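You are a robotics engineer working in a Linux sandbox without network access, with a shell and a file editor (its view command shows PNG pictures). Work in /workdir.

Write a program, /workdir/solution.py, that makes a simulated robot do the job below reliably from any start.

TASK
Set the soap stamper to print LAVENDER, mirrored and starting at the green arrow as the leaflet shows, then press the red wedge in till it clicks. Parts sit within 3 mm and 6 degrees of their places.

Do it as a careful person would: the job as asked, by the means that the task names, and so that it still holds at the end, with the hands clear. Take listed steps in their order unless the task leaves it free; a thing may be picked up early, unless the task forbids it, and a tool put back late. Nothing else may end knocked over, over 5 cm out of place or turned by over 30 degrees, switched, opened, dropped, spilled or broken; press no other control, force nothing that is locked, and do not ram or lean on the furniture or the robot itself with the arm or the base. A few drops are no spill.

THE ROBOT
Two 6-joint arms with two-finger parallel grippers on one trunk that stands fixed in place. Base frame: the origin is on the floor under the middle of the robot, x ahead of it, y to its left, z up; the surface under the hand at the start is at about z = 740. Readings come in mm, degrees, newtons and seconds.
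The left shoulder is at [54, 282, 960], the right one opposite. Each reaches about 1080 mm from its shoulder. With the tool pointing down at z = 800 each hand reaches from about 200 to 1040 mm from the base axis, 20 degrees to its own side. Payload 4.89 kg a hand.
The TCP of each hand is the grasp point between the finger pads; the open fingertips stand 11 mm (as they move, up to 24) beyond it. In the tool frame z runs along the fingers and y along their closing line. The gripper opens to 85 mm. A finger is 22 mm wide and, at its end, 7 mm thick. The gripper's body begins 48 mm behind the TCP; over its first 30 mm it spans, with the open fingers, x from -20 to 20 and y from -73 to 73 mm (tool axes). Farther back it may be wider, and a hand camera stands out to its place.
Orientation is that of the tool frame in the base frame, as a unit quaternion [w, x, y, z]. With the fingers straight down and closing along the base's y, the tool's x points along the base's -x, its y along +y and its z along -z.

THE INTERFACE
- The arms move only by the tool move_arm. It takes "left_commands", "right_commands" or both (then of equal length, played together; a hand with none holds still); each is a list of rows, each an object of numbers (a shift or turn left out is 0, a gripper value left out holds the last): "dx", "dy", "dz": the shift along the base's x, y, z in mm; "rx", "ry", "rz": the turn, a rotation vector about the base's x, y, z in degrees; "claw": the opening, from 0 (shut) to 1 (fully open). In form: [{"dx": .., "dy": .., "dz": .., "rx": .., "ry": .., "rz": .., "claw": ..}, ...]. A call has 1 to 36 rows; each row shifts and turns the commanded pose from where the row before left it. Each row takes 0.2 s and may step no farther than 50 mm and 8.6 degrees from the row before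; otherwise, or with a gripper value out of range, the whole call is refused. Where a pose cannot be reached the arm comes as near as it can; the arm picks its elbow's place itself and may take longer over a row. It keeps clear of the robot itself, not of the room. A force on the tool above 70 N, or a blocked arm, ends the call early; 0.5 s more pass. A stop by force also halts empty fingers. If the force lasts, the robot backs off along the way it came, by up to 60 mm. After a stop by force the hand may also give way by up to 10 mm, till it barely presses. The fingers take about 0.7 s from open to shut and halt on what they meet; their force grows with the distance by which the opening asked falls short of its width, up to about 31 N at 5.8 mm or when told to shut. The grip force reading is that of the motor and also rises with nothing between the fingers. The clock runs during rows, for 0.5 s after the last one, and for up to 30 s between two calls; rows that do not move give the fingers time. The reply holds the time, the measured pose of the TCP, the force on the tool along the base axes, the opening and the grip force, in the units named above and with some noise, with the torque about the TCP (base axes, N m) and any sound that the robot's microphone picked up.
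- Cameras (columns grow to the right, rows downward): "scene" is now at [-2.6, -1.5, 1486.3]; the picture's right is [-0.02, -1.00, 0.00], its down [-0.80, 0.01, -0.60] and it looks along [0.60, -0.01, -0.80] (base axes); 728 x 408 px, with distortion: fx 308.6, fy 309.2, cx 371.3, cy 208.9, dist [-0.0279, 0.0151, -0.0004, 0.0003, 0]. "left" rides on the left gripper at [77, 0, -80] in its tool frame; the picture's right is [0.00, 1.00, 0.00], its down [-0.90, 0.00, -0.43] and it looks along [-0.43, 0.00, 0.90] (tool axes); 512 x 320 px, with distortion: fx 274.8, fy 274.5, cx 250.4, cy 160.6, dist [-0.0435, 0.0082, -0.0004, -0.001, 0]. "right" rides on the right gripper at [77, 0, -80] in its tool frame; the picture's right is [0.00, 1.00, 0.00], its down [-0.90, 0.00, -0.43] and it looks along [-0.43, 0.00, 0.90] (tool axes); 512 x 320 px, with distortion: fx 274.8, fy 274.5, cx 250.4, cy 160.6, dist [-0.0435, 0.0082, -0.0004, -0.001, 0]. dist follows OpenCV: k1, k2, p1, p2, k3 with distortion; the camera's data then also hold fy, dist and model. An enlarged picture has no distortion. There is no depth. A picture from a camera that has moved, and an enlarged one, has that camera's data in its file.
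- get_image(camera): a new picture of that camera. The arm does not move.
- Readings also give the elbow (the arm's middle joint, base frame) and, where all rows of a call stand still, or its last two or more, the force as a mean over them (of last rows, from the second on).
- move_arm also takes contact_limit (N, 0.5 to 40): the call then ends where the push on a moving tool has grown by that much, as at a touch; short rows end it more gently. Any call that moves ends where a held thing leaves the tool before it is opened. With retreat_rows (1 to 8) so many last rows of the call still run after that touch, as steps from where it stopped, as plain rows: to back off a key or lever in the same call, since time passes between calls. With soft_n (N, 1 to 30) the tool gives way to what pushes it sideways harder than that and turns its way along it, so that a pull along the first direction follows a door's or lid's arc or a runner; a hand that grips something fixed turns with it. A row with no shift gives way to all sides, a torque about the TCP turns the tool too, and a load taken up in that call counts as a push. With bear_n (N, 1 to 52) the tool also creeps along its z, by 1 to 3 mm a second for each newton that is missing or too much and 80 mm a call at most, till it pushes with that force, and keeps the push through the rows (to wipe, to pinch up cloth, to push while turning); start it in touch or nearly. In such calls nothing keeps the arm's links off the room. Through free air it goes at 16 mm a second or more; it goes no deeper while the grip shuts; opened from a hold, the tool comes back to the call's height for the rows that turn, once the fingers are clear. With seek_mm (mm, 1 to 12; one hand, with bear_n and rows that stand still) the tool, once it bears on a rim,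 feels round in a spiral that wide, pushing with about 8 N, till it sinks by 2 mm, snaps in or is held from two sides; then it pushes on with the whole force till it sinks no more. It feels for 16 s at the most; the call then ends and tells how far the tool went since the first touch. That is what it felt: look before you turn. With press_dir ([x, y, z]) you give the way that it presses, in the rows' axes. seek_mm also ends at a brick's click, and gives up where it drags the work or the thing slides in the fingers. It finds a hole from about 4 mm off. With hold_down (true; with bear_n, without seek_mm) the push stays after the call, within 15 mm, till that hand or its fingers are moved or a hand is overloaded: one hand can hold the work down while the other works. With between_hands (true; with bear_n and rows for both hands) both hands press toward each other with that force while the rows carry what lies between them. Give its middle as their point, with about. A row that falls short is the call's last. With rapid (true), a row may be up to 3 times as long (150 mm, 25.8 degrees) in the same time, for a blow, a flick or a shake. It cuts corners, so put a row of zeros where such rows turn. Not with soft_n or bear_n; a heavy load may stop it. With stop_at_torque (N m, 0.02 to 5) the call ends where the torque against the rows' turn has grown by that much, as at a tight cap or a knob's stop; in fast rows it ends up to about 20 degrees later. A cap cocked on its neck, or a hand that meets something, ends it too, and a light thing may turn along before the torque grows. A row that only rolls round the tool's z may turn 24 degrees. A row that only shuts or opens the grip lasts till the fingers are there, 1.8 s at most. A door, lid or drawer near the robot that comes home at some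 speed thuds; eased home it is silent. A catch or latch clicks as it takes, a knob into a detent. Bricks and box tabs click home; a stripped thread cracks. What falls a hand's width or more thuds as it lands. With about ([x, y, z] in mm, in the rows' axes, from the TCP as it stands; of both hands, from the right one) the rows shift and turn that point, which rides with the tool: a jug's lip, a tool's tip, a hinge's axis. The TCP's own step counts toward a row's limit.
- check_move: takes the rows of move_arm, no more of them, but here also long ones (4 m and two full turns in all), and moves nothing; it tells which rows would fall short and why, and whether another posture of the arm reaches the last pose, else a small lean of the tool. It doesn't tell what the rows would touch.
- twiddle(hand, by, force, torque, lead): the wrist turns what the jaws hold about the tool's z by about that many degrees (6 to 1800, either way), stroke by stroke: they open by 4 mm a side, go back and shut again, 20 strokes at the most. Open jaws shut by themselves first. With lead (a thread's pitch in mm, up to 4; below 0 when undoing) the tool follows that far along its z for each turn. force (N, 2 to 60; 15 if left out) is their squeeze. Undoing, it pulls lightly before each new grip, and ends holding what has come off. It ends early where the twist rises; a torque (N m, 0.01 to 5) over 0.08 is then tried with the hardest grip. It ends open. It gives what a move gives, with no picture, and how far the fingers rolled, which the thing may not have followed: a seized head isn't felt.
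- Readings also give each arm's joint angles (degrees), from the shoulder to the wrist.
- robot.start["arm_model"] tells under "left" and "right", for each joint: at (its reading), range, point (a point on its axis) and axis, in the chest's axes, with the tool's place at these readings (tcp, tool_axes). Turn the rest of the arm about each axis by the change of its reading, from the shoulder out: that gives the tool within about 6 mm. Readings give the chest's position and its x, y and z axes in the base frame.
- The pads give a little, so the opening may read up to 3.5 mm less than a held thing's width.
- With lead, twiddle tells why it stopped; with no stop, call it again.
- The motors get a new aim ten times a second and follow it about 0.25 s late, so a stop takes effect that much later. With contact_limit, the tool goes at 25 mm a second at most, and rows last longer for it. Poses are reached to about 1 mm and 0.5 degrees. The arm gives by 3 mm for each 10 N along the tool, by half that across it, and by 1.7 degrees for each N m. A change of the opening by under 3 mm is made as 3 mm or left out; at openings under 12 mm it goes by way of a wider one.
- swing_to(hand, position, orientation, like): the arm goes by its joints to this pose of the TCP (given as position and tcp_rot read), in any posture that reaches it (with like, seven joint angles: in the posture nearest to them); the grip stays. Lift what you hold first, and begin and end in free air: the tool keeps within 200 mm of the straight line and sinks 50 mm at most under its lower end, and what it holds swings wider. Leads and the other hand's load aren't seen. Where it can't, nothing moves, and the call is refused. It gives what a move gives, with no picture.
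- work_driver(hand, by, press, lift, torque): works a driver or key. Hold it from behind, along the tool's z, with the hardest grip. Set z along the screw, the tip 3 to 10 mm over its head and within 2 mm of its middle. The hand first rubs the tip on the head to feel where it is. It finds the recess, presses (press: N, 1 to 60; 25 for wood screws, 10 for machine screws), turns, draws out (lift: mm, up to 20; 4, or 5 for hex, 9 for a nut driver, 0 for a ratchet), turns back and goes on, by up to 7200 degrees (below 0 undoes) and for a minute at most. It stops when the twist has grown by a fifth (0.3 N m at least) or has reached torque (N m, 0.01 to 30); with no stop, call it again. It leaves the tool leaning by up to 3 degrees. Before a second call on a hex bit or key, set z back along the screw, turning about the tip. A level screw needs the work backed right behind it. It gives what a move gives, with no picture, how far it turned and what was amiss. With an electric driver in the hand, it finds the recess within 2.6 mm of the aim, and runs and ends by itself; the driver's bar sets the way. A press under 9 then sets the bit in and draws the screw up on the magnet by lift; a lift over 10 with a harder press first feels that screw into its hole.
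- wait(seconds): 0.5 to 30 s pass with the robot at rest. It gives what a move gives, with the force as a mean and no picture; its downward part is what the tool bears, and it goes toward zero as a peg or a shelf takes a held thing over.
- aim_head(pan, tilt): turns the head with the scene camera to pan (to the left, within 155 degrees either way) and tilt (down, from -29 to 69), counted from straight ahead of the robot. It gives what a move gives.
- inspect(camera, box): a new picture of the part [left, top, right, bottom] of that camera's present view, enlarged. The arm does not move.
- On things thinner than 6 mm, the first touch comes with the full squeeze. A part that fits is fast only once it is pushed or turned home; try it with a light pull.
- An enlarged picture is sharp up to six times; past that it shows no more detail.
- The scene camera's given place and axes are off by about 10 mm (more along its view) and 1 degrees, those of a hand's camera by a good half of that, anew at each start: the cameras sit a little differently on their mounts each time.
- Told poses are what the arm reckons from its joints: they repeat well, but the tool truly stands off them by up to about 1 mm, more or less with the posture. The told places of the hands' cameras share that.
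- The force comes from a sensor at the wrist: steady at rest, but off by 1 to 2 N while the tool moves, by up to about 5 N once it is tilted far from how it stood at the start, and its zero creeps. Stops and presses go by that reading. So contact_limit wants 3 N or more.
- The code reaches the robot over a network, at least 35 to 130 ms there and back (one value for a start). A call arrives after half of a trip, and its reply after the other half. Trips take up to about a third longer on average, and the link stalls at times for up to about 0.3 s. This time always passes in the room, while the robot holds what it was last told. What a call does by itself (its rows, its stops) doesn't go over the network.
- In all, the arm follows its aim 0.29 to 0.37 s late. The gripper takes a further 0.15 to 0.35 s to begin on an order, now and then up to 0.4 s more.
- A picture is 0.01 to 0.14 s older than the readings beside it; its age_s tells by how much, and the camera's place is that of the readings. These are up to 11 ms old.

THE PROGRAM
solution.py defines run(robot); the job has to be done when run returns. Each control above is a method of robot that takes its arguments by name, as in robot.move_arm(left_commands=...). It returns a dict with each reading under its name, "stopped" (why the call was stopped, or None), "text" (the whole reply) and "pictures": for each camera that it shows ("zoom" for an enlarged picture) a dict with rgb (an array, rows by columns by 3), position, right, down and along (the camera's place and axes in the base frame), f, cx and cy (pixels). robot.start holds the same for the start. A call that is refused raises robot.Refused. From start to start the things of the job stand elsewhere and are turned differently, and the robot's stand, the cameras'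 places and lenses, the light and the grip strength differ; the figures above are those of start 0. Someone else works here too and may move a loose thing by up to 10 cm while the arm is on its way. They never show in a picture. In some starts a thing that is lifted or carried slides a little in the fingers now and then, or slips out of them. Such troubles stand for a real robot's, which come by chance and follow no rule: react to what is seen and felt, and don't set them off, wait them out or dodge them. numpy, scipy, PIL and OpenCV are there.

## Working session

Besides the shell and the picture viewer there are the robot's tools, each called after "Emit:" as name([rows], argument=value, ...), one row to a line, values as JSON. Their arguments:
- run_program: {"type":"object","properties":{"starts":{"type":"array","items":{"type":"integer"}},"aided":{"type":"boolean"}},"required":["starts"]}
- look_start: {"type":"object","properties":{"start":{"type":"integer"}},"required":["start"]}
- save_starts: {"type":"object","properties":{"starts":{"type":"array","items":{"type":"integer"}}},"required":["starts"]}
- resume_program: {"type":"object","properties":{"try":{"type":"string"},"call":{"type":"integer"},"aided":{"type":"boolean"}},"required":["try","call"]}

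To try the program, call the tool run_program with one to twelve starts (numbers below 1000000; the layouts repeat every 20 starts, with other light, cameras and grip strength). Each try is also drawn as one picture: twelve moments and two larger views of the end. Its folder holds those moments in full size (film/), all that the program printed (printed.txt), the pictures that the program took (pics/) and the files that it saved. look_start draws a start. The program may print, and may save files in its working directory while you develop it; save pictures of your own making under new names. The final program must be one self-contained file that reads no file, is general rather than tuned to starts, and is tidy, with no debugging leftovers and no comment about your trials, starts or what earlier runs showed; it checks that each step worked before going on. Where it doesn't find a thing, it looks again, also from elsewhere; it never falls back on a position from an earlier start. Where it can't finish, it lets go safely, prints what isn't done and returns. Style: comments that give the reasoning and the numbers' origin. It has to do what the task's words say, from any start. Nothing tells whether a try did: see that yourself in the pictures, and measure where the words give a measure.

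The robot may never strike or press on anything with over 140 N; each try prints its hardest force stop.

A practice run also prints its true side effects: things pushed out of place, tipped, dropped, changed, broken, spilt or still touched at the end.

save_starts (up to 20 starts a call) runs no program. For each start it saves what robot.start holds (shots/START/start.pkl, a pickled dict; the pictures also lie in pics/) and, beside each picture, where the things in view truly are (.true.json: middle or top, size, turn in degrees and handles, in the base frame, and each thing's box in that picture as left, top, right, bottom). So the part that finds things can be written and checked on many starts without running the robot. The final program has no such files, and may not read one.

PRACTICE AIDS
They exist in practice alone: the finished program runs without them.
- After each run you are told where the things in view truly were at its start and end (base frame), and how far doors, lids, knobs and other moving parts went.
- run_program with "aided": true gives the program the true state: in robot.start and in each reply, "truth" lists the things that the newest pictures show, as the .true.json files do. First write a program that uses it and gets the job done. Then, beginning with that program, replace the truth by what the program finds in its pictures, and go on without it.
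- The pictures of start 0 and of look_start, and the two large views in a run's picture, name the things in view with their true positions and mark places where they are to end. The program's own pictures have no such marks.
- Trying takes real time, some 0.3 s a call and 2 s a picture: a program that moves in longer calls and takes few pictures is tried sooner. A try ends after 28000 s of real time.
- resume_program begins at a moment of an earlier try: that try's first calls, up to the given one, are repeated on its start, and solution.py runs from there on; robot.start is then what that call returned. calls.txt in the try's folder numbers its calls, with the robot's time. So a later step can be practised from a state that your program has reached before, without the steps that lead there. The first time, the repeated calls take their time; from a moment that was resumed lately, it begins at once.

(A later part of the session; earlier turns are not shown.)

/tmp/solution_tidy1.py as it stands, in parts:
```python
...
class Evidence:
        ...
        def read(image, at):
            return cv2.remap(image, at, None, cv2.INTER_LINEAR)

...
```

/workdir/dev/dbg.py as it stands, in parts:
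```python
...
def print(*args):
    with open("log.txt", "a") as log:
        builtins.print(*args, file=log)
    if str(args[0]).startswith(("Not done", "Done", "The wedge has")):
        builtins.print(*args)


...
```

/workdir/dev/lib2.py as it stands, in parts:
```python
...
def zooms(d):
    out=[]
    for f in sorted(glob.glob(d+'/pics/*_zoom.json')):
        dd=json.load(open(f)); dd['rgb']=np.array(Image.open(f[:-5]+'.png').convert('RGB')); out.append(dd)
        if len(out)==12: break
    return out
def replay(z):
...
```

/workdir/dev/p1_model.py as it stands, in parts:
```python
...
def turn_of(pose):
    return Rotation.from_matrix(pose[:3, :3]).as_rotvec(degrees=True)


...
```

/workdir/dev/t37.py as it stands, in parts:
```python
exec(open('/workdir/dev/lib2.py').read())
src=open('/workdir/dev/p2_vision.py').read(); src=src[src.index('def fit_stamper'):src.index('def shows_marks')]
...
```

```bash
cd /workdir && cp solution.py /tmp/solution_v3.py && python3 dev/leaflet.py runs/031_*; ls runs/031_start4000; cat dev/leaflet.py
```

```text
031_start4000 0.03; 031_start4001 0.02; 031_start4002 0.01; 031_start4003 0.01; 031_start4004 0.02; 031_start4005 0.01; 031_start4006 0.02; 031_start4007 0.03; 031_start4008 0.13; 031_start4009 0.03; 031_start4010 0.04; 031_start4011 0.01
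calls.txt
film
film.png
pics
printed.txt
solution.py
# has the leaflet moved between the first and the last film frame? (head must not have moved)
import sys
exec(open('/workdir/dev/lib.py').read())
def truth(k):
    out={}
    for d in sorted(glob.glob('/workdir/shots/*')):
        if int(d.split('/')[-1])%20!=k%20: continue
        for f in glob.glob(d+'/pics/*.true.json'):
            T=json.load(open(f)); T=T if isinstance(T,list) else [v for v in T.values() if isinstance(v,list)][0]
            out.update({t['name']:t for t in T})
    return out
if __name__=='__main__':
  out=[]
  for d in sys.argv[1:]:
    k=int(d.split('start')[1]); fs=sorted(glob.glob(d+'/film/*.png'))
    if 'aim_head' in open(d+'/calls.txt').read(): out.append(f'{d[5:]} head'); continue
    a,b=(cv2.cvtColor(np.array(Image.open(f).convert('RGB')),cv2.COLOR_RGB2GRAY) for f in (fs[0],fs[-1]))
    dd=json.load(open(d+'/pics/000_scene.json')); dd['rgb']=np.array(Image.open(d+'/pics/000_scene.png').convert('RGB')); p=Picture(dd)
    t=truth(k)['stamp leaflet']; u=p.project(np.array(t.get('centre',t.get('middle')),float))*a.shape[1]/728; s=a.shape[1]/728
    m=np.zeros_like(a); cv2.rectangle(m,(int(u[0]-50*s),int(u[1]-35*s)),(int(u[0]+50*s),int(u[1]+35*s)),255,-1)
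    pts=cv2.goodFeaturesToTrack(b,80,0.05,3,mask=m); q,st,err=cv2.calcOpticalFlowPyrLK(b,a,pts,None,winSize=(13,13))
    out.append(f'{d[5:]} {np.percentile(norm((q-pts)[:,0],axis=1),15)/s:.2f}')
  print('; '.join(out))
```

Emit:
run_program(starts=[4012,4013,4014,4015,4016,4017,4018,4019,5124,5130,5241,5367])

```text
start 4012: the program ran to its end; ended at 521 s after 278 calls; force stops 0; side effects: none; picture: runs/032_start4012/film.png
truly, at the start (base frame, mm): stamper block middle [543.0, -36.0, 763.0], turned -38.0 degrees; letter l block middle [535.0, 105.0, 761.0], turned -87.0 degrees; letter a block middle [582.0, 188.0, 761.0], turned -87.0 degrees; letter v block middle [546.0, -214.0, 761.0], turned -93.0 degrees; letter e block middle [530.0, 185.0, 761.0], turned -87.0 degrees; letter n block middle [598.0, -216.0, 761.0], turned -93.0 degrees; letter d block middle [584.0, 148.0, 761.0], turned -87.0 degrees; letter e block middle [587.0, 108.0, 761.0], turned -87.0 degrees; letter r block middle [594.0, -296.0, 761.0], turned -93.0 degrees; red wedge middle [542.0, -294.0, 759.0], turned -93.0 degrees; letter f block middle [532.0, 145.0, 761.0], turned -87.0 degrees; left type case middle [558.0, 146.0, 746.0], turned -87.0 degrees; letter p block middle [596.0, -256.0, 761.0], turned -93.0 degrees; letter y block middle [544.0, -254.0, 761.0], turned -93.0 degrees; right type case middle [570.0, -255.0, 746.0], turned -93.0 degrees; stamp leaflet middle [821.0, -48.0, 873.0], turned -85.0 degrees
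truly, at the end (base frame, mm): stamper block middle [543.0, -36.0, 763.0], turned -38.0 degrees; letter l block middle [591.0, -73.0, 789.0], turned -38.0 degrees; letter a block middle [579.0, -64.0, 789.0], turned -38.0 degrees; letter v block middle [567.0, -55.0, 789.0], turned -38.0 degrees; letter e block middle [555.0, -45.0, 789.0], turned -38.0 degrees; letter n block middle [543.0, -36.0, 789.0], turned -38.0 degrees; letter d block middle [532.0, -27.0, 789.0], turned -38.0 degrees; letter e block middle [520.0, -17.0, 789.0], turned -38.0 degrees; letter r block middle [508.0, -8.0, 789.0], turned -39.0 degrees; red wedge middle [496.0, 2.0, 788.0], turned -38.0 degrees; letter y block middle [544.0, -254.0, 761.0], turned -93.0 degrees; letter p block middle [596.0, -256.0, 761.0], turned -93.0 degrees; right type case middle [570.0, -255.0, 746.0], turned -93.0 degrees; letter f block middle [532.0, 145.0, 761.0], turned -87.0 degrees; left type case middle [558.0, 146.0, 746.0], turned -87.0 degrees
The left case holds L F A E D E
The right case holds P R V Y N wedge
L is set
A is set
V is set
E is set
N is set
D is set
E is set
R is set
wedge is set
Done: the line reads LAVENDER, and the wedge has clicked

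start 4013: the program ran to its end; ended at 773 s after 354 calls; force stops 0; side effects: none; picture: runs/032_start4013/film.png
truly, at the start (base frame, mm): stamper block middle [567.0, -19.0, 763.0], turned 134.0 degrees; letter l block middle [528.0, 155.0, 761.0], turned -95.0 degrees; letter a block middle [587.0, 230.0, 761.0], turned -95.0 degrees; letter v block middle [545.0, -162.0, 761.0], turned -85.0 degrees; letter e block middle [535.0, 235.0, 761.0], turned -95.0 degrees; letter n block middle [597.0, -158.0, 761.0], turned -85.0 degrees; letter d block middle [583.0, 190.0, 761.0], turned -95.0 degrees; letter e block middle [579.0, 150.0, 761.0], turned -95.0 degrees; letter r block middle [604.0, -237.0, 761.0], turned -85.0 degrees; red wedge middle [552.0, -242.0, 759.0], turned -85.0 degrees; letter f block middle [531.0, 195.0, 761.0], turned -95.0 degrees; left type case middle [557.0, 192.0, 746.0], turned -95.0 degrees; letter y block middle [549.0, -202.0, 761.0], turned -85.0 degrees; letter p block middle [601.0, -198.0, 761.0], turned -85.0 degrees; right type case middle [575.0, -200.0, 746.0], turned -85.0 degrees; stamp leaflet middle [834.0, 40.0, 873.0], turned -84.0 degrees
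truly, at the end (base frame, mm): stamper block middle [567.0, -19.0, 763.0], turned 135.0 degrees; letter l block middle [524.0, 24.0, 789.0], turned 134.0 degrees; letter a block middle [535.0, 13.0, 789.0], turned 134.0 degrees; letter v block middle [545.0, 2.0, 789.0], turned 134.0 degrees; letter e block middle [556.0, -8.0, 789.0], turned 134.0 degrees; letter n block middle [567.0, -19.0, 789.0], turned 134.0 degrees; letter d block middle [577.0, -29.0, 789.0], turned 134.0 degrees; letter e block middle [587.0, -40.0, 789.0], turned 134.0 degrees; letter r block middle [598.0, -51.0, 789.0], turned 135.0 degrees; red wedge middle [609.0, -62.0, 788.0], turned 135.0 degrees; letter f block middle [531.0, 195.0, 761.0], turned -95.0 degrees; letter y block middle [549.0, -202.0, 761.0], turned -85.0 degrees; left type case middle [557.0, 192.0, 746.0], turned -95.0 degrees; right type case middle [575.0, -200.0, 746.0], turned -85.0 degrees; letter p block middle [601.0, -198.0, 761.0], turned -85.0 degrees
The left case holds L D A E F E
The right case holds V R N Y P wedge
L is set
A is set
V is set
E is set
N is set
D is set
E is set
Trouble: the block slipped out of the right hand
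R is set
wedge is set
Done: the line reads LAVENDER, and the wedge has clicked

start 4014: the program ran to its end; ended at 517 s after 281 calls; force stops 0; side effects: none; picture: runs/032_start4014/film.png
truly, at the start (base frame, mm): stamper block middle [636.0, -1.0, 763.0], turned 180.0 degrees; letter l block middle [639.0, 152.0, 761.0], turned -94.0 degrees; letter a block middle [697.0, 228.0, 761.0], turned -94.0 degrees; letter v block middle [650.0, -167.0, 761.0], turned -92.0 degrees; letter e block middle [645.0, 232.0, 761.0], turned -94.0 degrees; letter n block middle [702.0, -168.0, 761.0], turned -92.0 degrees; letter d block middle [694.0, 188.0, 761.0], turned -94.0 degrees; letter e block middle [691.0, 148.0, 761.0], turned -94.0 degrees; letter r block middle [699.0, -248.0, 761.0], turned -92.0 degrees; red wedge middle [647.0, -247.0, 759.0], turned -92.0 degrees; letter y block middle [649.0, -207.0, 761.0], turned -92.0 degrees; letter p block middle [701.0, -208.0, 761.0], turned -92.0 degrees; letter f block middle [642.0, 192.0, 761.0], turned -94.0 degrees; right type case middle [675.0, -208.0, 746.0], turned -92.0 degrees; left type case middle [668.0, 190.0, 746.0], turned -94.0 degrees; stamp leaflet middle [903.0, -47.0, 873.0], turned -88.0 degrees
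truly, at the end (base frame, mm): stamper block middle [636.0, -1.0, 763.0], turned 180.0 degrees; letter l block middle [576.0, -1.0, 789.0], turned 180.0 degrees; letter a block middle [591.0, -1.0, 789.0], turned 180.0 degrees; letter v block middle [606.0, -1.0, 789.0], turned 180.0 degrees; letter e block middle [621.0, -1.0, 789.0], turned 180.0 degrees; letter n block middle [636.0, -1.0, 789.0], turned 180.0 degrees; letter d block middle [651.0, -1.0, 789.0], turned 180.0 degrees; letter e block middle [666.0, -1.0, 789.0], turned 180.0 degrees; letter r block middle [681.0, -1.0, 789.0], turned 180.0 degrees; red wedge middle [697.0, -1.0, 788.0], turned -180.0 degrees; letter y block middle [649.0, -207.0, 761.0], turned -92.0 degrees; letter f block middle [642.0, 192.0, 761.0], turned -94.0 degrees; right type case middle [675.0, -208.0, 746.0], turned -92.0 degrees; letter p block middle [701.0, -208.0, 761.0], turned -92.0 degrees; left type case middle [668.0, 190.0, 746.0], turned -94.0 degrees
The left case holds F L D E E A
The right case holds V R N Y P wedge
L is set
A is set
V is set
E is set
N is set
D is set
E is set
R is set
wedge is set
Done: the line reads LAVENDER, and the wedge has clicked

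start 4015: the program ran to its end; ended at 503 s after 280 calls; force stops 0; side effects: none; picture: runs/032_start4015/film.png
truly, at the start (base frame, mm): stamper block middle [550.0, 14.0, 763.0], turned -82.0 degrees; letter l block middle [536.0, 155.0, 761.0], turned -90.0 degrees; letter a block middle [588.0, 235.0, 761.0], turned -90.0 degrees; letter v block middle [544.0, -160.0, 761.0], turned -105.0 degrees; letter e block middle [536.0, 235.0, 761.0], turned -90.0 degrees; letter n block middle [594.0, -173.0, 761.0], turned -105.0 degrees; letter d block middle [588.0, 195.0, 761.0], turned -90.0 degrees; letter e block middle [588.0, 155.0, 761.0], turned -90.0 degrees; letter r block middle [573.0, -250.0, 761.0], turned -105.0 degrees; red wedge middle [523.0, -237.0, 759.0], turned -105.0 degrees; letter p block middle [584.0, -212.0, 761.0], turned -105.0 degrees; letter y block middle [534.0, -198.0, 761.0], turned -105.0 degrees; right type case middle [559.0, -205.0, 746.0], turned -105.0 degrees; letter f block middle [536.0, 195.0, 761.0], turned -90.0 degrees; stamp leaflet middle [839.0, 3.0, 873.0], turned -98.0 degrees; left type case middle [562.0, 195.0, 746.0], turned -90.0 degrees
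truly, at the end (base frame, mm): stamper block middle [550.0, 14.0, 763.0], turned -82.0 degrees; letter l block middle [559.0, -46.0, 789.0], turned -82.0 degrees; letter a block middle [557.0, -31.0, 789.0], turned -82.0 degrees; letter v block middle [555.0, -16.0, 789.0], turned -82.0 degrees; letter e block middle [545.0, 43.0, 789.0], turned -82.0 degrees; letter n block middle [550.0, 13.0, 789.0], turned -82.0 degrees; letter d block middle [548.0, 28.0, 789.0], turned -82.0 degrees; letter e block middle [552.0, -2.0, 789.0], turned -82.0 degrees; letter r block middle [543.0, 58.0, 789.0], turned -82.0 degrees; red wedge middle [541.0, 73.0, 788.0], turned -82.0 degrees; letter f block middle [536.0, 195.0, 761.0], turned -90.0 degrees; letter y block middle [534.0, -198.0, 761.0], turned -105.0 degrees; letter p block middle [584.0, -212.0, 761.0], turned -105.0 degrees; right type case middle [559.0, -205.0, 746.0], turned -105.0 degrees; left type case middle [562.0, 195.0, 746.0], turned -90.0 degrees
The left case holds L F D A E E
The right case holds P V R Y N wedge
L is set
A is set
V is set
E is set
N is set
D is set
E is set
R is set
wedge is set
Done: the line reads LAVENDER, and the wedge has clicked

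start 4016: the program ran to its end; ended at 534 s after 293 calls; force stops 0; side effects: none; picture: runs/032_start4016/film.png
truly, at the start (base frame, mm): stamper block middle [530.0, -15.0, 763.0], turned -95.0 degrees; letter l block middle [526.0, 156.0, 761.0], turned -92.0 degrees; letter a block middle [581.0, 234.0, 761.0], turned -92.0 degrees; letter v block middle [550.0, -165.0, 761.0], turned -91.0 degrees; letter e block middle [529.0, 236.0, 761.0], turned -92.0 degrees; letter n block middle [602.0, -166.0, 761.0], turned -91.0 degrees; letter d block middle [579.0, 194.0, 761.0], turned -92.0 degrees; letter e block middle [578.0, 154.0, 761.0], turned -92.0 degrees; letter r block middle [601.0, -246.0, 761.0], turned -91.0 degrees; red wedge middle [549.0, -245.0, 759.0], turned -91.0 degrees; letter y block middle [549.0, -205.0, 761.0], turned -91.0 degrees; letter p block middle [601.0, -206.0, 761.0], turned -91.0 degrees; right type case middle [575.0, -205.0, 746.0], turned -91.0 degrees; letter f block middle [527.0, 196.0, 761.0], turned -92.0 degrees; left type case middle [553.0, 195.0, 746.0], turned -92.0 degrees
truly, at the end (base frame, mm): stamper block middle [530.0, -15.0, 763.0], turned -95.0 degrees; letter l block middle [525.0, -75.0, 789.0], turned -95.0 degrees; letter a block middle [527.0, -60.0, 789.0], turned -95.0 degrees; letter v block middle [528.0, -46.0, 789.0], turned -95.0 degrees; letter e block middle [529.0, -31.0, 789.0], turned -95.0 degrees; letter n block middle [531.0, -16.0, 789.0], turned -95.0 degrees; letter d block middle [532.0, -1.0, 789.0], turned -95.0 degrees; letter e block middle [533.0, 14.0, 789.0], turned -95.0 degrees; letter r block middle [535.0, 29.0, 789.0],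 turned -95.0 degrees; red wedge middle [536.0, 45.0, 788.0], turned -95.0 degrees; letter f block middle [528.0, 196.0, 761.0], turned -92.0 degrees; letter y block middle [549.0, -205.0, 761.0], turned -91.0 degrees; left type case middle [554.0, 195.0, 746.0], turned -92.0 degrees; letter p block middle [601.0, -206.0, 761.0], turned -91.0 degrees; right type case middle [575.0, -205.0, 746.0], turned -91.0 degrees
Trouble: there are no letters at [536.  16. 774.]
The right case holds P N V Y R wedge
Trouble: there are no letters at [536.  12. 774.]
The left case holds F A L E E D
L is set
A is set
V is set
E is set
N is set
D is set
E is set
R is set
wedge is set
Done: the line reads LAVENDER, and the wedge has clicked

start 4017: the program ran to its end; ended at 531 s after 283 calls; force stops 0; side effects: none; picture: runs/032_start4017/film.png
truly, at the start (base frame, mm): stamper block middle [578.0, 3.0, 763.0], turned 47.0 degrees; letter l block middle [540.0, 154.0, 761.0], turned -95.0 degrees; letter a block middle [598.0, 229.0, 761.0], turned -95.0 degrees; letter v block middle [537.0, -173.0, 761.0], turned -79.0 degrees; letter e block middle [547.0, 234.0, 761.0], turned -95.0 degrees; letter n block middle [588.0, -163.0, 761.0], turned -79.0 degrees; letter d block middle [595.0, 189.0, 761.0], turned -95.0 degrees; letter e block middle [591.0, 149.0, 761.0], turned -95.0 degrees; letter r block middle [603.0, -242.0, 761.0], turned -79.0 degrees; red wedge middle [552.0, -252.0, 759.0], turned -79.0 degrees; letter y block middle [544.0, -212.0, 761.0], turned -79.0 degrees; letter p block middle [596.0, -203.0, 761.0], turned -79.0 degrees; letter f block middle [543.0, 194.0, 761.0], turned -95.0 degrees; right type case middle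 [570.0, -208.0, 746.0], turned -79.0 degrees; left type case middle [569.0, 191.0, 746.0], turned -95.0 degrees; stamp leaflet middle [838.0, -88.0, 873.0], turned -87.0 degrees
truly, at the end (base frame, mm): stamper block middle [578.0, 3.0, 763.0], turned 47.0 degrees; letter l block middle [619.0, 47.0, 789.0], turned 47.0 degrees; letter a block middle [609.0, 36.0, 789.0], turned 47.0 degrees; letter v block middle [598.0, 25.0, 789.0], turned 47.0 degrees; letter e block middle [589.0, 14.0, 789.0], turned 47.0 degrees; letter n block middle [578.0, 3.0, 789.0], turned 47.0 degrees; letter d block middle [567.0, -7.0, 789.0], turned 47.0 degrees; letter e block middle [558.0, -19.0, 789.0], turned 47.0 degrees; letter r block middle [547.0, -30.0, 789.0], turned 46.0 degrees; red wedge middle [536.0, -41.0, 788.0], turned 46.0 degrees; letter y block middle [544.0, -212.0, 761.0], turned -79.0 degrees; letter f block middle [543.0, 194.0, 761.0], turned -95.0 degrees; right type case middle [570.0, -208.0, 746.0], turned -79.0 degrees; letter p block middle [596.0, -203.0, 761.0], turned -79.0 degrees; left type case middle [569.0, 191.0, 746.0], turned -95.0 degrees
The left case holds E F D A L E
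The right case holds V Y N R P wedge
L is set
A is set
V is set
E is set
N is set
D is set
E is set
R is set
wedge is set
Done: the line reads LAVENDER, and the wedge has clicked

start 4018: the program ran to its end; ended at 704 s after 370 calls; force stops 0; side effects: none; picture: runs/032_start4018/film.png
truly, at the start (base frame, mm): stamper block middle [583.0, 43.0, 763.0], turned -165.0 degrees; letter l block middle [595.0, 205.0, 761.0], turned -96.0 degrees; letter a block middle [655.0, 279.0, 761.0], turned -96.0 degrees; letter v block middle [585.0, -120.0, 761.0], turned -84.0 degrees; letter e block middle [603.0, 284.0, 761.0], turned -96.0 degrees; letter n block middle [637.0, -114.0, 761.0], turned -84.0 degrees; letter d block middle [651.0, 239.0, 761.0], turned -96.0 degrees; letter e block middle [647.0, 199.0, 761.0], turned -96.0 degrees; letter r block middle [645.0, -194.0, 761.0], turned -84.0 degrees; red wedge middle [593.0, -199.0, 759.0], turned -84.0 degrees; letter y block middle [589.0, -159.0, 761.0], turned -84.0 degrees; letter p block middle [641.0, -154.0, 761.0], turned -84.0 degrees; right type case middle [615.0, -157.0, 746.0], turned -84.0 degrees; letter f block middle [599.0, 244.0, 761.0], turned -96.0 degrees; left type case middle [625.0, 242.0, 746.0], turned -96.0 degrees; stamp leaflet middle [842.0, 89.0, 873.0], turned -88.0 degrees
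truly, at the end (base frame, mm): stamper block middle [583.0, 43.0, 763.0], turned -165.0 degrees; letter l block middle [525.0, 27.0, 789.0], turned -165.0 degrees; letter a block middle [539.0, 31.0, 789.0], turned -165.0 degrees; letter v block middle [554.0, 35.0, 789.0], turned -165.0 degrees; letter e block middle [568.0, 38.0, 789.0], turned -165.0 degrees; letter n block middle [583.0, 43.0, 789.0], turned -165.0 degrees; letter d block middle [597.0, 47.0, 789.0], turned -165.0 degrees; letter e block middle [612.0, 51.0, 789.0], turned -165.0 degrees; letter r block middle [626.0, 55.0, 789.0], turned -165.0 degrees; red wedge middle [641.0, 58.0, 789.0], turned -165.0 degrees; letter f block middle [599.0, 244.0, 761.0], turned -96.0 degrees; left type case middle [625.0, 242.0, 746.0], turned -96.0 degrees; letter y block middle [588.0, -159.0, 761.0], turned -85.0 degrees; right type case middle [614.0, -157.0, 746.0], turned -85.0 degrees; letter p block middle [640.0, -155.0, 761.0], turned -85.0 degrees
The left case holds F L A D E E
The right case holds R Y V P N wedge
L is set
A is set
V is set
E is set
N is set
D is set
E is set
R is set
Trouble: the fingers shut to 0.0 mm, which isn't the block's width
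Trouble: the fingers shut to 0.0 mm, which isn't the block's width
wedge is set
Trouble: the wedge didn't click
Trouble: the wedge didn't click
Trouble: the wedge didn't click
Trouble: the wedge didn't click
Trouble: the wedge didn't click
Trouble: the wedge didn't click
Not done: the wedge isn't pressed home

start 4019: the program ran to its end; ended at 508 s after 278 calls; force stops 0; side effects: none; picture: runs/032_start4019/film.png
truly, at the start (base frame, mm): stamper block middle [568.0, -7.0, 763.0], turned -56.0 degrees; letter l block middle [537.0, 149.0, 761.0], turned -91.0 degrees; letter a block middle [591.0, 228.0, 761.0], turned -91.0 degrees; letter v block middle [526.0, -160.0, 761.0], turned -89.0 degrees; letter e block middle [539.0, 229.0, 761.0], turned -91.0 degrees; letter n block middle [578.0, -160.0, 761.0], turned -89.0 degrees; letter d block middle [590.0, 188.0, 761.0], turned -91.0 degrees; letter e block middle [589.0, 148.0, 761.0], turned -91.0 degrees; letter r block middle [579.0, -240.0, 761.0], turned -89.0 degrees; red wedge middle [527.0, -240.0, 759.0], turned -89.0 degrees; letter y block middle [526.0, -200.0, 761.0], turned -89.0 degrees; letter p block middle [578.0, -200.0, 761.0], turned -89.0 degrees; right type case middle [552.0, -200.0, 746.0], turned -89.0 degrees; letter f block middle [538.0, 189.0, 761.0], turned -91.0 degrees; left type case middle [564.0, 189.0, 746.0], turned -91.0 degrees; stamp leaflet middle [811.0, 81.0, 873.0], turned -80.0 degrees
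truly, at the end (base frame, mm): stamper block middle [568.0, -7.0, 763.0], turned -56.0 degrees; letter l block middle [602.0, -57.0, 789.0], turned -56.0 degrees; letter a block middle [594.0, -44.0, 789.0], turned -56.0 degrees; letter v block middle [585.0, -32.0, 789.0], turned -56.0 degrees; letter e block middle [577.0, -19.0, 789.0], turned -56.0 degrees; letter n block middle [568.0, -7.0, 789.0], turned -56.0 degrees; letter d block middle [560.0, 6.0, 789.0], turned -56.0 degrees; letter e block middle [552.0, 18.0, 789.0], turned -56.0 degrees; letter r block middle [543.0, 30.0, 789.0], turned -56.0 degrees; red wedge middle [535.0, 44.0, 788.0], turned -56.0 degrees; letter y block middle [526.0, -200.0, 761.0], turned -89.0 degrees; letter p block middle [578.0, -200.0, 761.0], turned -89.0 degrees; letter f block middle [538.0, 189.0, 761.0], turned -91.0 degrees; right type case middle [552.0, -200.0, 746.0], turned -89.0 degrees; left type case middle [564.0, 189.0, 746.0], turned -91.0 degrees
The left case holds A F L E D E
The right case holds V Y P R N wedge
L is set
A is set
V is set
E is set
N is set
D is set
E is set
R is set
wedge is set
Done: the line reads LAVENDER, and the wedge has clicked

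start 5124: the program ran to its end; ended at 516 s after 281 calls; force stops 0; side effects: none; picture: runs/032_start5124/film.png
truly, at the start (base frame, mm): stamper block middle [595.0, -106.0, 763.0], turned -85.0 degrees; letter l block middle [588.0, 51.0, 761.0], turned -77.0 degrees; letter a block middle [621.0, 141.0, 761.0], turned -77.0 degrees; letter v block middle [599.0, -256.0, 761.0], turned -92.0 degrees; letter e block middle [570.0, 129.0, 761.0], turned -77.0 degrees; letter n block middle [651.0, -258.0, 761.0], turned -92.0 degrees; letter d block middle [630.0, 102.0, 761.0], turned -77.0 degrees; letter e block middle [639.0, 63.0, 761.0], turned -77.0 degrees; letter r block middle [648.0, -338.0, 761.0], turned -92.0 degrees; red wedge middle [596.0, -336.0, 759.0], turned -92.0 degrees; letter p block middle [649.0, -298.0, 761.0], turned -92.0 degrees; letter f block middle [579.0, 90.0, 761.0], turned -77.0 degrees; letter y block middle [597.0, -296.0, 761.0], turned -92.0 degrees; left type case middle [604.0, 96.0, 746.0], turned -77.0 degrees; right type case middle [623.0, -297.0, 746.0], turned -92.0 degrees; stamp leaflet middle [838.0, -81.0, 873.0], turned -87.0 degrees
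truly, at the end (base frame, mm): stamper block middle [595.0, -106.0, 763.0], turned -85.0 degrees; letter l block middle [600.0, -166.0, 789.0], turned -85.0 degrees; letter a block middle [599.0, -151.0, 789.0], turned -85.0 degrees; letter v block middle [598.0, -136.0, 789.0], turned -85.0 degrees; letter e block middle [593.0, -76.0, 789.0], turned -85.0 degrees; letter n block middle [595.0, -106.0, 789.0], turned -85.0 degrees; letter d block middle [594.0, -91.0, 789.0], turned -85.0 degrees; letter e block middle [596.0, -121.0, 789.0], turned -85.0 degrees; letter r block middle [591.0, -61.0, 789.0], turned -85.0 degrees; red wedge middle [590.0, -46.0, 788.0], turned -85.0 degrees; letter y block middle [597.0, -296.0, 761.0], turned -92.0 degrees; right type case middle [623.0, -297.0, 746.0], turned -92.0 degrees; letter p block middle [649.0, -298.0, 761.0], turned -92.0 degrees; letter f block middle [579.0, 90.0, 761.0], turned -77.0 degrees; left type case middle [604.0, 96.0, 746.0], turned -77.0 degrees
The left case holds L F A D E E
The right case holds P Y V R N wedge
L is set
A is set
V is set
E is set
N is set
D is set
E is set
R is set
wedge is set
Done: the line reads LAVENDER, and the wedge has clicked

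start 5130: the program ran to its end; ended at 1070 s after 469 calls; force stops 0; side effects: none; picture: runs/032_start5130/film.png
truly, at the start (base frame, mm): stamper block middle [553.0, -1.0, 763.0], turned 179.0 degrees; letter l block middle [539.0, 162.0, 761.0], turned -91.0 degrees; letter a block middle [593.0, 241.0, 761.0], turned -91.0 degrees; letter v block middle [536.0, -165.0, 761.0], turned -90.0 degrees; letter e block middle [541.0, 242.0, 761.0], turned -91.0 degrees; letter n block middle [588.0, -165.0, 761.0], turned -90.0 degrees; letter d block middle [592.0, 201.0, 761.0], turned -91.0 degrees; letter e block middle [591.0, 161.0, 761.0], turned -91.0 degrees; letter r block middle [588.0, -245.0, 761.0], turned -90.0 degrees; red wedge middle [536.0, -245.0, 759.0], turned -90.0 degrees; letter p block middle [588.0, -205.0, 761.0], turned -90.0 degrees; letter y block middle [536.0, -205.0, 761.0], turned -90.0 degrees; right type case middle [562.0, -205.0, 746.0], turned -90.0 degrees; letter f block middle [540.0, 202.0, 761.0], turned -91.0 degrees; stamp leaflet middle [807.0, 15.0, 873.0], turned -83.0 degrees; left type case middle [566.0, 201.0, 746.0], turned -91.0 degrees
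truly, at the end (base frame, mm): stamper block middle [553.0, -1.0, 763.0], turned 179.0 degrees; letter l block middle [493.0, 0.0, 789.0], turned 179.0 degrees; letter a block middle [508.0, 0.0, 789.0], turned 179.0 degrees; letter v block middle [523.0, -1.0, 789.0], turned 179.0 degrees; letter e block middle [583.0, -2.0, 789.0], turned 179.0 degrees; letter n block middle [553.0, -1.0, 789.0], turned 179.0 degrees; letter d block middle [568.0, -1.0, 789.0], turned 179.0 degrees; letter e block middle [538.0, -1.0, 789.0], turned 179.0 degrees; letter r block middle [598.0, -2.0, 789.0], turned 179.0 degrees; red wedge middle [613.0, -2.0, 788.0], turned 179.0 degrees; letter y block middle [536.0, -205.0, 761.0], turned -90.0 degrees; letter f block middle [540.0, 202.0, 761.0], turned -91.0 degrees; letter p block middle [588.0, -205.0, 761.0], turned -90.0 degrees; right type case middle [562.0, -205.0, 746.0], turned -90.0 degrees; left type case middle [566.0, 201.0, 746.0], turned -91.0 degrees
The left case holds A L F E E D
The right case holds V N R P Y wedge
L is set
Trouble: the block slipped out of the left hand
Trouble: A isn't where it was
Trouble: the block slipped out of the left hand
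A is set
V is set
E is set
Trouble: the block slipped out of the right hand
N is set
D is set
E is set
R is set
wedge is set
Done: the line reads LAVENDER, and the wedge has clicked

start 5241: the program ran to its end; ended at 511 s after 280 calls; force stops 0; side effects: none; picture: runs/032_start5241/film.png
truly, at the start (base frame, mm): stamper block middle [532.0, -43.0, 763.0], turned -29.0 degrees; letter l block middle [522.0, 152.0, 761.0], turned -94.0 degrees; letter a block middle [580.0, 228.0, 761.0], turned -94.0 degrees; letter v block middle [528.0, -162.0, 761.0], turned -92.0 degrees; letter e block middle [528.0, 232.0, 761.0], turned -94.0 degrees; letter n block middle [580.0, -164.0, 761.0], turned -92.0 degrees; letter d block middle [577.0, 188.0, 761.0], turned -94.0 degrees; letter e block middle [574.0, 148.0, 761.0], turned -94.0 degrees; letter r block middle [577.0, -243.0, 761.0], turned -92.0 degrees; red wedge middle [525.0, -242.0, 759.0], turned -92.0 degrees; letter p block middle [578.0, -203.0, 761.0], turned -92.0 degrees; letter y block middle [527.0, -202.0, 761.0], turned -92.0 degrees; right type case middle [553.0, -203.0, 746.0], turned -92.0 degrees; stamp leaflet middle [787.0, -79.0, 873.0], turned -92.0 degrees; letter f block middle [525.0, 192.0, 761.0], turned -94.0 degrees; left type case middle [551.0, 190.0, 746.0], turned -94.0 degrees
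truly, at the end (base frame, mm): stamper block middle [532.0, -43.0, 763.0], turned -29.0 degrees; letter l block middle [585.0, -72.0, 789.0], turned -29.0 degrees; letter a block middle [572.0, -65.0, 789.0], turned -29.0 degrees; letter v block middle [559.0, -58.0, 789.0], turned -29.0 degrees; letter e block middle [546.0, -51.0, 789.0], turned -29.0 degrees; letter n block middle [533.0, -43.0, 789.0], turned -29.0 degrees; letter d block middle [520.0, -36.0, 789.0], turned -29.0 degrees; letter e block middle [507.0, -29.0, 789.0], turned -29.0 degrees; letter r block middle [493.0, -21.0, 789.0], turned -29.0 degrees; red wedge middle [480.0, -14.0, 788.0], turned -29.0 degrees; letter y block middle [527.0, -202.0, 761.0], turned -92.0 degrees; letter f block middle [525.0, 192.0, 761.0], turned -94.0 degrees; letter p block middle [578.0, -203.0, 761.0], turned -92.0 degrees; right type case middle [553.0, -203.0, 746.0], turned -92.0 degrees; left type case middle [551.0, 190.0, 746.0], turned -94.0 degrees
The left case holds D A E L F E
The right case holds V Y N P R wedge
L is set
A is set
V is set
E is set
N is set
D is set
E is set
R is set
wedge is set
Done: the line reads LAVENDER, and the wedge has clicked

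start 5367: the program ran to its end; ended at 984 s after 426 calls; force stops 0; side effects: none; picture: runs/032_start5367/film.png
truly, at the start (base frame, mm): stamper block middle [565.0, -36.0, 763.0], turned -164.0 degrees; letter l block middle [529.0, 103.0, 761.0], turned -95.0 degrees; letter a block middle [588.0, 178.0, 761.0], turned -95.0 degrees; letter v block middle [536.0, -215.0, 761.0], turned -90.0 degrees; letter e block middle [537.0, 183.0, 761.0], turned -95.0 degrees; letter n block middle [588.0, -215.0, 761.0], turned -90.0 degrees; letter d block middle [585.0, 138.0, 761.0], turned -95.0 degrees; letter e block middle [581.0, 99.0, 761.0], turned -95.0 degrees; letter r block middle [588.0, -295.0, 761.0], turned -90.0 degrees; red wedge middle [536.0, -295.0, 759.0], turned -90.0 degrees; letter f block middle [533.0, 143.0, 761.0], turned -95.0 degrees; left type case middle [559.0, 141.0, 746.0], turned -95.0 degrees; letter y block middle [536.0, -255.0, 761.0], turned -90.0 degrees; letter p block middle [588.0, -255.0, 761.0], turned -90.0 degrees; right type case middle [562.0, -255.0, 746.0], turned -90.0 degrees; stamp leaflet middle [782.0, -62.0, 873.0], turned -88.0 degrees
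truly, at the end (base frame, mm): stamper block middle [565.0, -36.0, 763.0], turned -164.0 degrees; letter l block middle [507.0, -53.0, 789.0], turned -164.0 degrees; letter a block middle [521.0, -48.0, 789.0], turned -164.0 degrees; letter v block middle [535.0, -44.0, 789.0], turned -164.0 degrees; letter e block middle [593.0, -27.0, 789.0], turned -164.0 degrees; letter n block middle [564.0, -36.0, 789.0], turned -164.0 degrees; letter d block middle [579.0, -32.0, 789.0], turned -164.0 degrees; letter e block middle [550.0, -40.0, 789.0], turned -164.0 degrees; letter r block middle [608.0, -24.0, 789.0], turned -164.0 degrees; red wedge middle [623.0, -19.0, 788.0], turned -164.0 degrees; letter y block middle [536.0, -255.0, 761.0], turned -90.0 degrees; letter p block middle [588.0, -255.0, 761.0], turned -90.0 degrees; right type case middle [562.0, -255.0, 746.0], turned -90.0 degrees; letter f block middle [533.0, 142.0, 761.0], turned -94.0 degrees; left type case middle [559.0, 141.0, 746.0], turned -95.0 degrees
The left case holds L A E E F D
The right case holds Y V N P R wedge
L is set
A is set
V is set
E is set
N is set
D is set
Trouble: the block slipped out of the left hand
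E is set
R is set
Trouble: the block slipped out of the right hand
wedge is set
Done: the line reads LAVENDER, and the wedge has clicked
```

```bash
cd /workdir && python3 dev/leaflet.py runs/032_*; sed -n '232,300p' runs/032_start4018/calls.txt | cut -c1-260; ls runs/032_start4018/pics | grep png | tail -50 | tr '\n' ' '; cat dev/sheet2.py
```

```text
032_start4012 0.03; 032_start4013 0.01; 032_start4014 0.01; 032_start4015 0.14; 032_start4016 head; 032_start4017 0.04; 032_start4018 0.01; 032_start4019 0.02; 032_start5124 0.13; 032_start5130 0.01; 032_start5241 0.02; 032_start5367 0.02
232 454.3 s move_arm
233 455.4 s move_arm
234 459.3 s move_arm
235 460.3 s move_arm
236 463.1 s move_arm
237 464.3 s move_arm
238 465.5 s move_arm
239 467.1 s move_arm
240 468.9 s move_arm
241 469.0 s inspect
242 472.6 s move_arm
243 475.9 s move_arm
244 476.0 s inspect
245 477.2 s move_arm
246 478.2 s move_arm
247 480.0 s move_arm
248 480.1 s inspect
249 481.8 s move_arm
250 483.8 s move_arm
251 486.4 s move_arm
252 489.4 s move_arm
253 489.5 s inspect
254 493.1 s move_arm
255 493.2 s inspect
256 496.2 s move_arm
257 496.4 s inspect
258 498.5 s move_arm
259 498.6 s inspect
260 503.2 s move_arm
261 503.4 s inspect
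262 508.0 s move_arm
263 508.1 s inspect
264 512.7 s move_arm
265 512.8 s inspect
266 522.6 s move_arm
267 522.7 s inspect
268 526.3 s move_arm
269 529.5 s move_arm
270 529.6 s inspect
271 530.9 s move_arm
272 532.9 s move_arm
273 533.0 s inspect
274 534.9 s move_arm
275 536.7 s move_arm
276 539.3 s move_arm
277 542.3 s move_arm
278 542.4 s inspect
279 545.9 s move_arm
280 546.0 s inspect
281 548.9 s move_arm
282 549.0 s inspect
283 551.0 s move_arm
284 551.1 s inspect
285 555.8 s move_arm
286 555.9 s inspect
287 560.5 s move_arm
288 560.6 s inspect
289 565.2 s move_arm
290 565.3 s inspect
291 575.0 s move_arm
292 575.1 s inspect
293 578.7 s move_arm
294 581.9 s move_arm
295 582.0 s inspect
296 583.3 s move_arm
297 585.1 s move_arm
298 585.2 s inspect
299 586.8 s move_arm
300 588.2 s move_arm
230_zoom.png 231_zoom.png 235_zoom.png 244_zoom.png 249_zoom.png 252_zoom.png 256_zoom.png 258_zoom.png 259_zoom.png 263_zoom.png 273_zoom.png 276_zoom.png 281_zoom.png 286_zoom.png 288_zoom.png 290_zoom.png 292_zoom.png 295_zoom.png 297_zoom.png 299_zoom.png 301_zoom.png 304_zoom.png 308_zoom.png 313_zoom.png 315_zoom.png 317_zoom.png 319_zoom.png 321_zoom.png 324_zoom.png 326_zoom.png 328_zoom.png 331_zoom.png 334_zoom.png 339_zoom.png 341_zoom.png 342_zoom.png 345_zoom.png 352_zoom.png 354_zoom.png 362_zoom.png 364_zoom.png 371_zoom.png 373_zoom.png 381_zoom.png 383_zoom.png 390_zoom.png 392_zoom.png 399_zoom.png 401_zoom.png 409_zoom.png import sys,glob,cv2,numpy as np
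from PIL import Image
d,a,b=sys.argv[1],int(sys.argv[2]),int(sys.argv[3])
fs=[f for f in sorted(glob.glob(d+'/pics/*.png')) if a<=int(f.split('/')[-1][:3])<=b]
ims=[]
for f in fs:
    im=cv2.resize(np.array(Image.open(f).convert('RGB')),(256,160),interpolation=cv2.INTER_AREA)
    cv2.putText(im,f.split('/')[-1][:3],(2,14),0,0.5,(0,0,255),2); ims.append(im)
while len(ims)%6: ims.append(ims[0]*0)
Image.fromarray(np.vstack([np.hstack(ims[i:i+6]) for i in range(0,len(ims),6)])).save(sys.argv[4])
print(len(fs))
```

```bash
cd /workdir && python3 dev/sheet2.py runs/032_start4018 270 410 /tmp/o.png; sed -n '300,372p' runs/032_start4018/calls.txt | tr '\n' ';'
```

```text
40
300 588.2 s move_arm;301 590.6 s move_arm;302 590.7 s inspect;303 594.2 s move_arm;304 594.3 s inspect;305 594.4 s inspect;306 595.7 s move_arm;307 598.3 s move_arm;308 598.4 s inspect;309 599.6 s move_arm;310 603.6 s move_arm;311 605.0 s move_arm;312 606.2 s move_arm;313 607.8 s move_arm;314 610.1 s move_arm;315 610.2 s inspect;316 612.2 s move_arm;317 612.4 s inspect;318 614.2 s move_arm;319 616.4 s move_arm;320 620.6 s move_arm;321 622.0 s move_arm;322 623.2 s move_arm;323 625.0 s move_arm;324 625.2 s inspect;325 627.0 s move_arm;326 627.1 s inspect;327 629.3 s move_arm;328 631.5 s move_arm;329 635.7 s move_arm;330 637.1 s move_arm;331 638.3 s move_arm;332 639.9 s move_arm;333 640.1 s inspect;334 641.9 s move_arm;335 642.0 s inspect;336 644.2 s move_arm;337 646.4 s move_arm;338 650.6 s move_arm;339 652.0 s move_arm;340 653.2 s move_arm;341 654.9 s move_arm;342 655.0 s inspect;343 656.8 s move_arm;344 656.9 s inspect;345 658.8 s move_arm;346 661.0 s move_arm;347 665.2 s move_arm;348 666.6 s move_arm;349 667.8 s move_arm;350 669.4 s move_arm;351 669.5 s inspect;352 671.3 s move_arm;353 671.4 s inspect;354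 673.5 s move_arm;355 675.7 s move_arm;356 679.9 s move_arm;357 681.3 s move_arm;358 682.5 s move_arm;359 684.1 s move_arm;360 684.2 s inspect;361 686.2 s move_arm;362 686.3 s inspect;363 688.2 s move_arm;364 690.4 s move_arm;365 694.6 s move_arm;366 696.0 s move_arm;367 697.2 s move_arm;368 699.0 s move_arm;369 699.1 s inspect;370 703.9 s move_arm;
```

View /tmp/o.png

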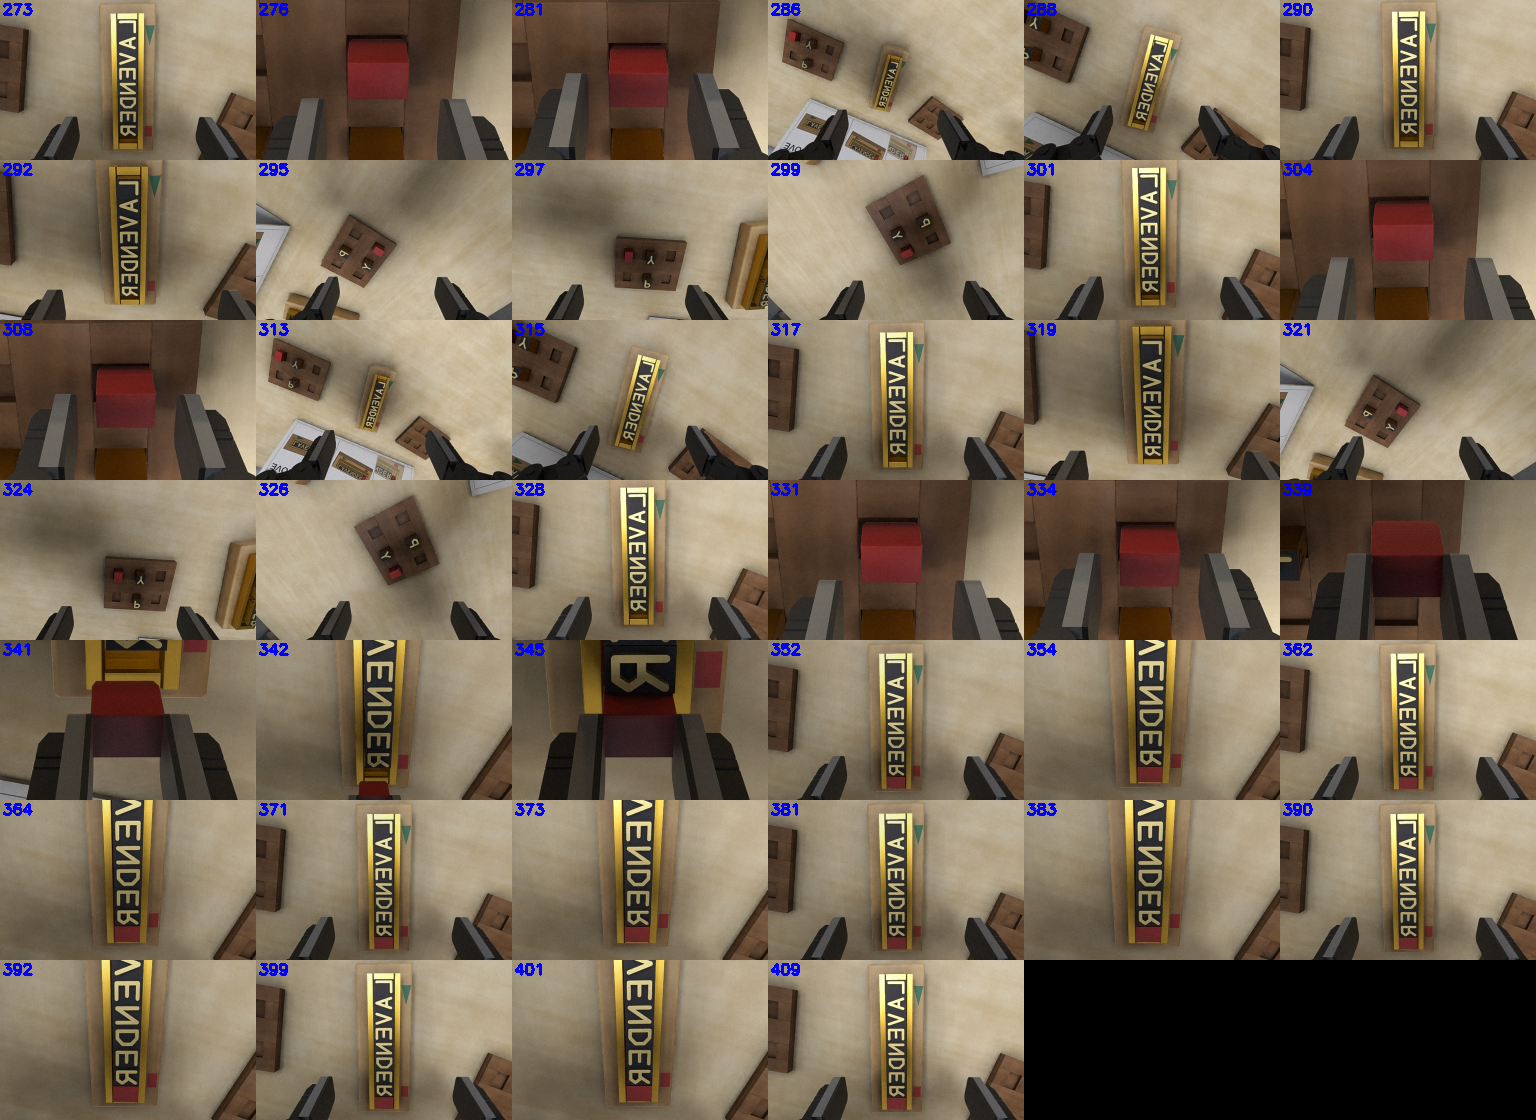

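```bash
cd /workdir && cat > dev/t39.py <<'EOF'
exec(open('/workdir/dev/lib2.py').read())
def one(d):
    z=zooms(d); out=[]
    for side,zz in (('left',z[:6]),('right',z[6:])):
        try: r=replay(zz); out.append((side,round(r['table'],1),round(r['miss'],2),r['n0'],r['n'],r['fix'][:3,3].round(1).tolist(),turn_of(r['fix']).round(2).tolist()))
        except Exception as e: out.append((side,str(e)))
    return d[5:],out
if __name__=='__main__':
    with Pool(2) as P:
        for d,o in P.imap(one,sys.argv[1:]): 
            for x in o: print(d,*x)
EOF
OMP_NUM_THREADS=1 python3 dev/t39.py runs/032_start4018 runs/030_start2018 runs/032_start401[2-5]; python3 dev/sheet2.py runs/032_start4018 0 40 /tmp/o.png
```

```text
032_start4018 left 740.9 0.11 6 30 [-2.7, 0.9, -10.4] [0.22, 0.37, 0.19]
032_start4018 right 739.6 0.13 5 25 [-3.6, -0.3, -22.3] [0.17, -1.02, 0.13]
030_start2018 left 740.7 0.19 6 30 [-2.5, -0.1, 8.8] [0.29, -0.02, 0.39]
030_start2018 right 739.8 0.1 5 25 [-6.1, 0.9, 1.0] [-0.09, -0.41, -0.35]
032_start4012 left 740.9 0.21 6 30 [-0.5, -2.0, 4.4] [0.18, 0.15, 0.19]
032_start4012 right 739.6 0.15 5 25 [1.3, -6.5, 5.1] [-0.8, 0.48, 0.2]
032_start4013 left 741.4 0.13 6 30 [-3.6, 0.4, 3.5] [-0.03, -0.58, -0.0]
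032_start4013 right 739.9 0.16 5 25 [1.9, 2.2, -1.0] [-0.07, 0.22, -0.02]
032_start4014 left 740.4 0.24 6 30 [6.5, -3.3, -15.4] [-0.32, -0.2, 0.26]
032_start4014 right 740.0 0.11 5 25 [2.0, -6.1, 3.7] [-0.71, -0.47, -0.48]
032_start4015 left 739.9 0.13 6 29 [-0.8, 9.9, 8.1] [0.25, -0.13, 0.77]
032_start4015 right 739.9 0.21 5 25 [-2.0, -4.8, 1.4] [0.23, -0.13, 0.22]
16
```

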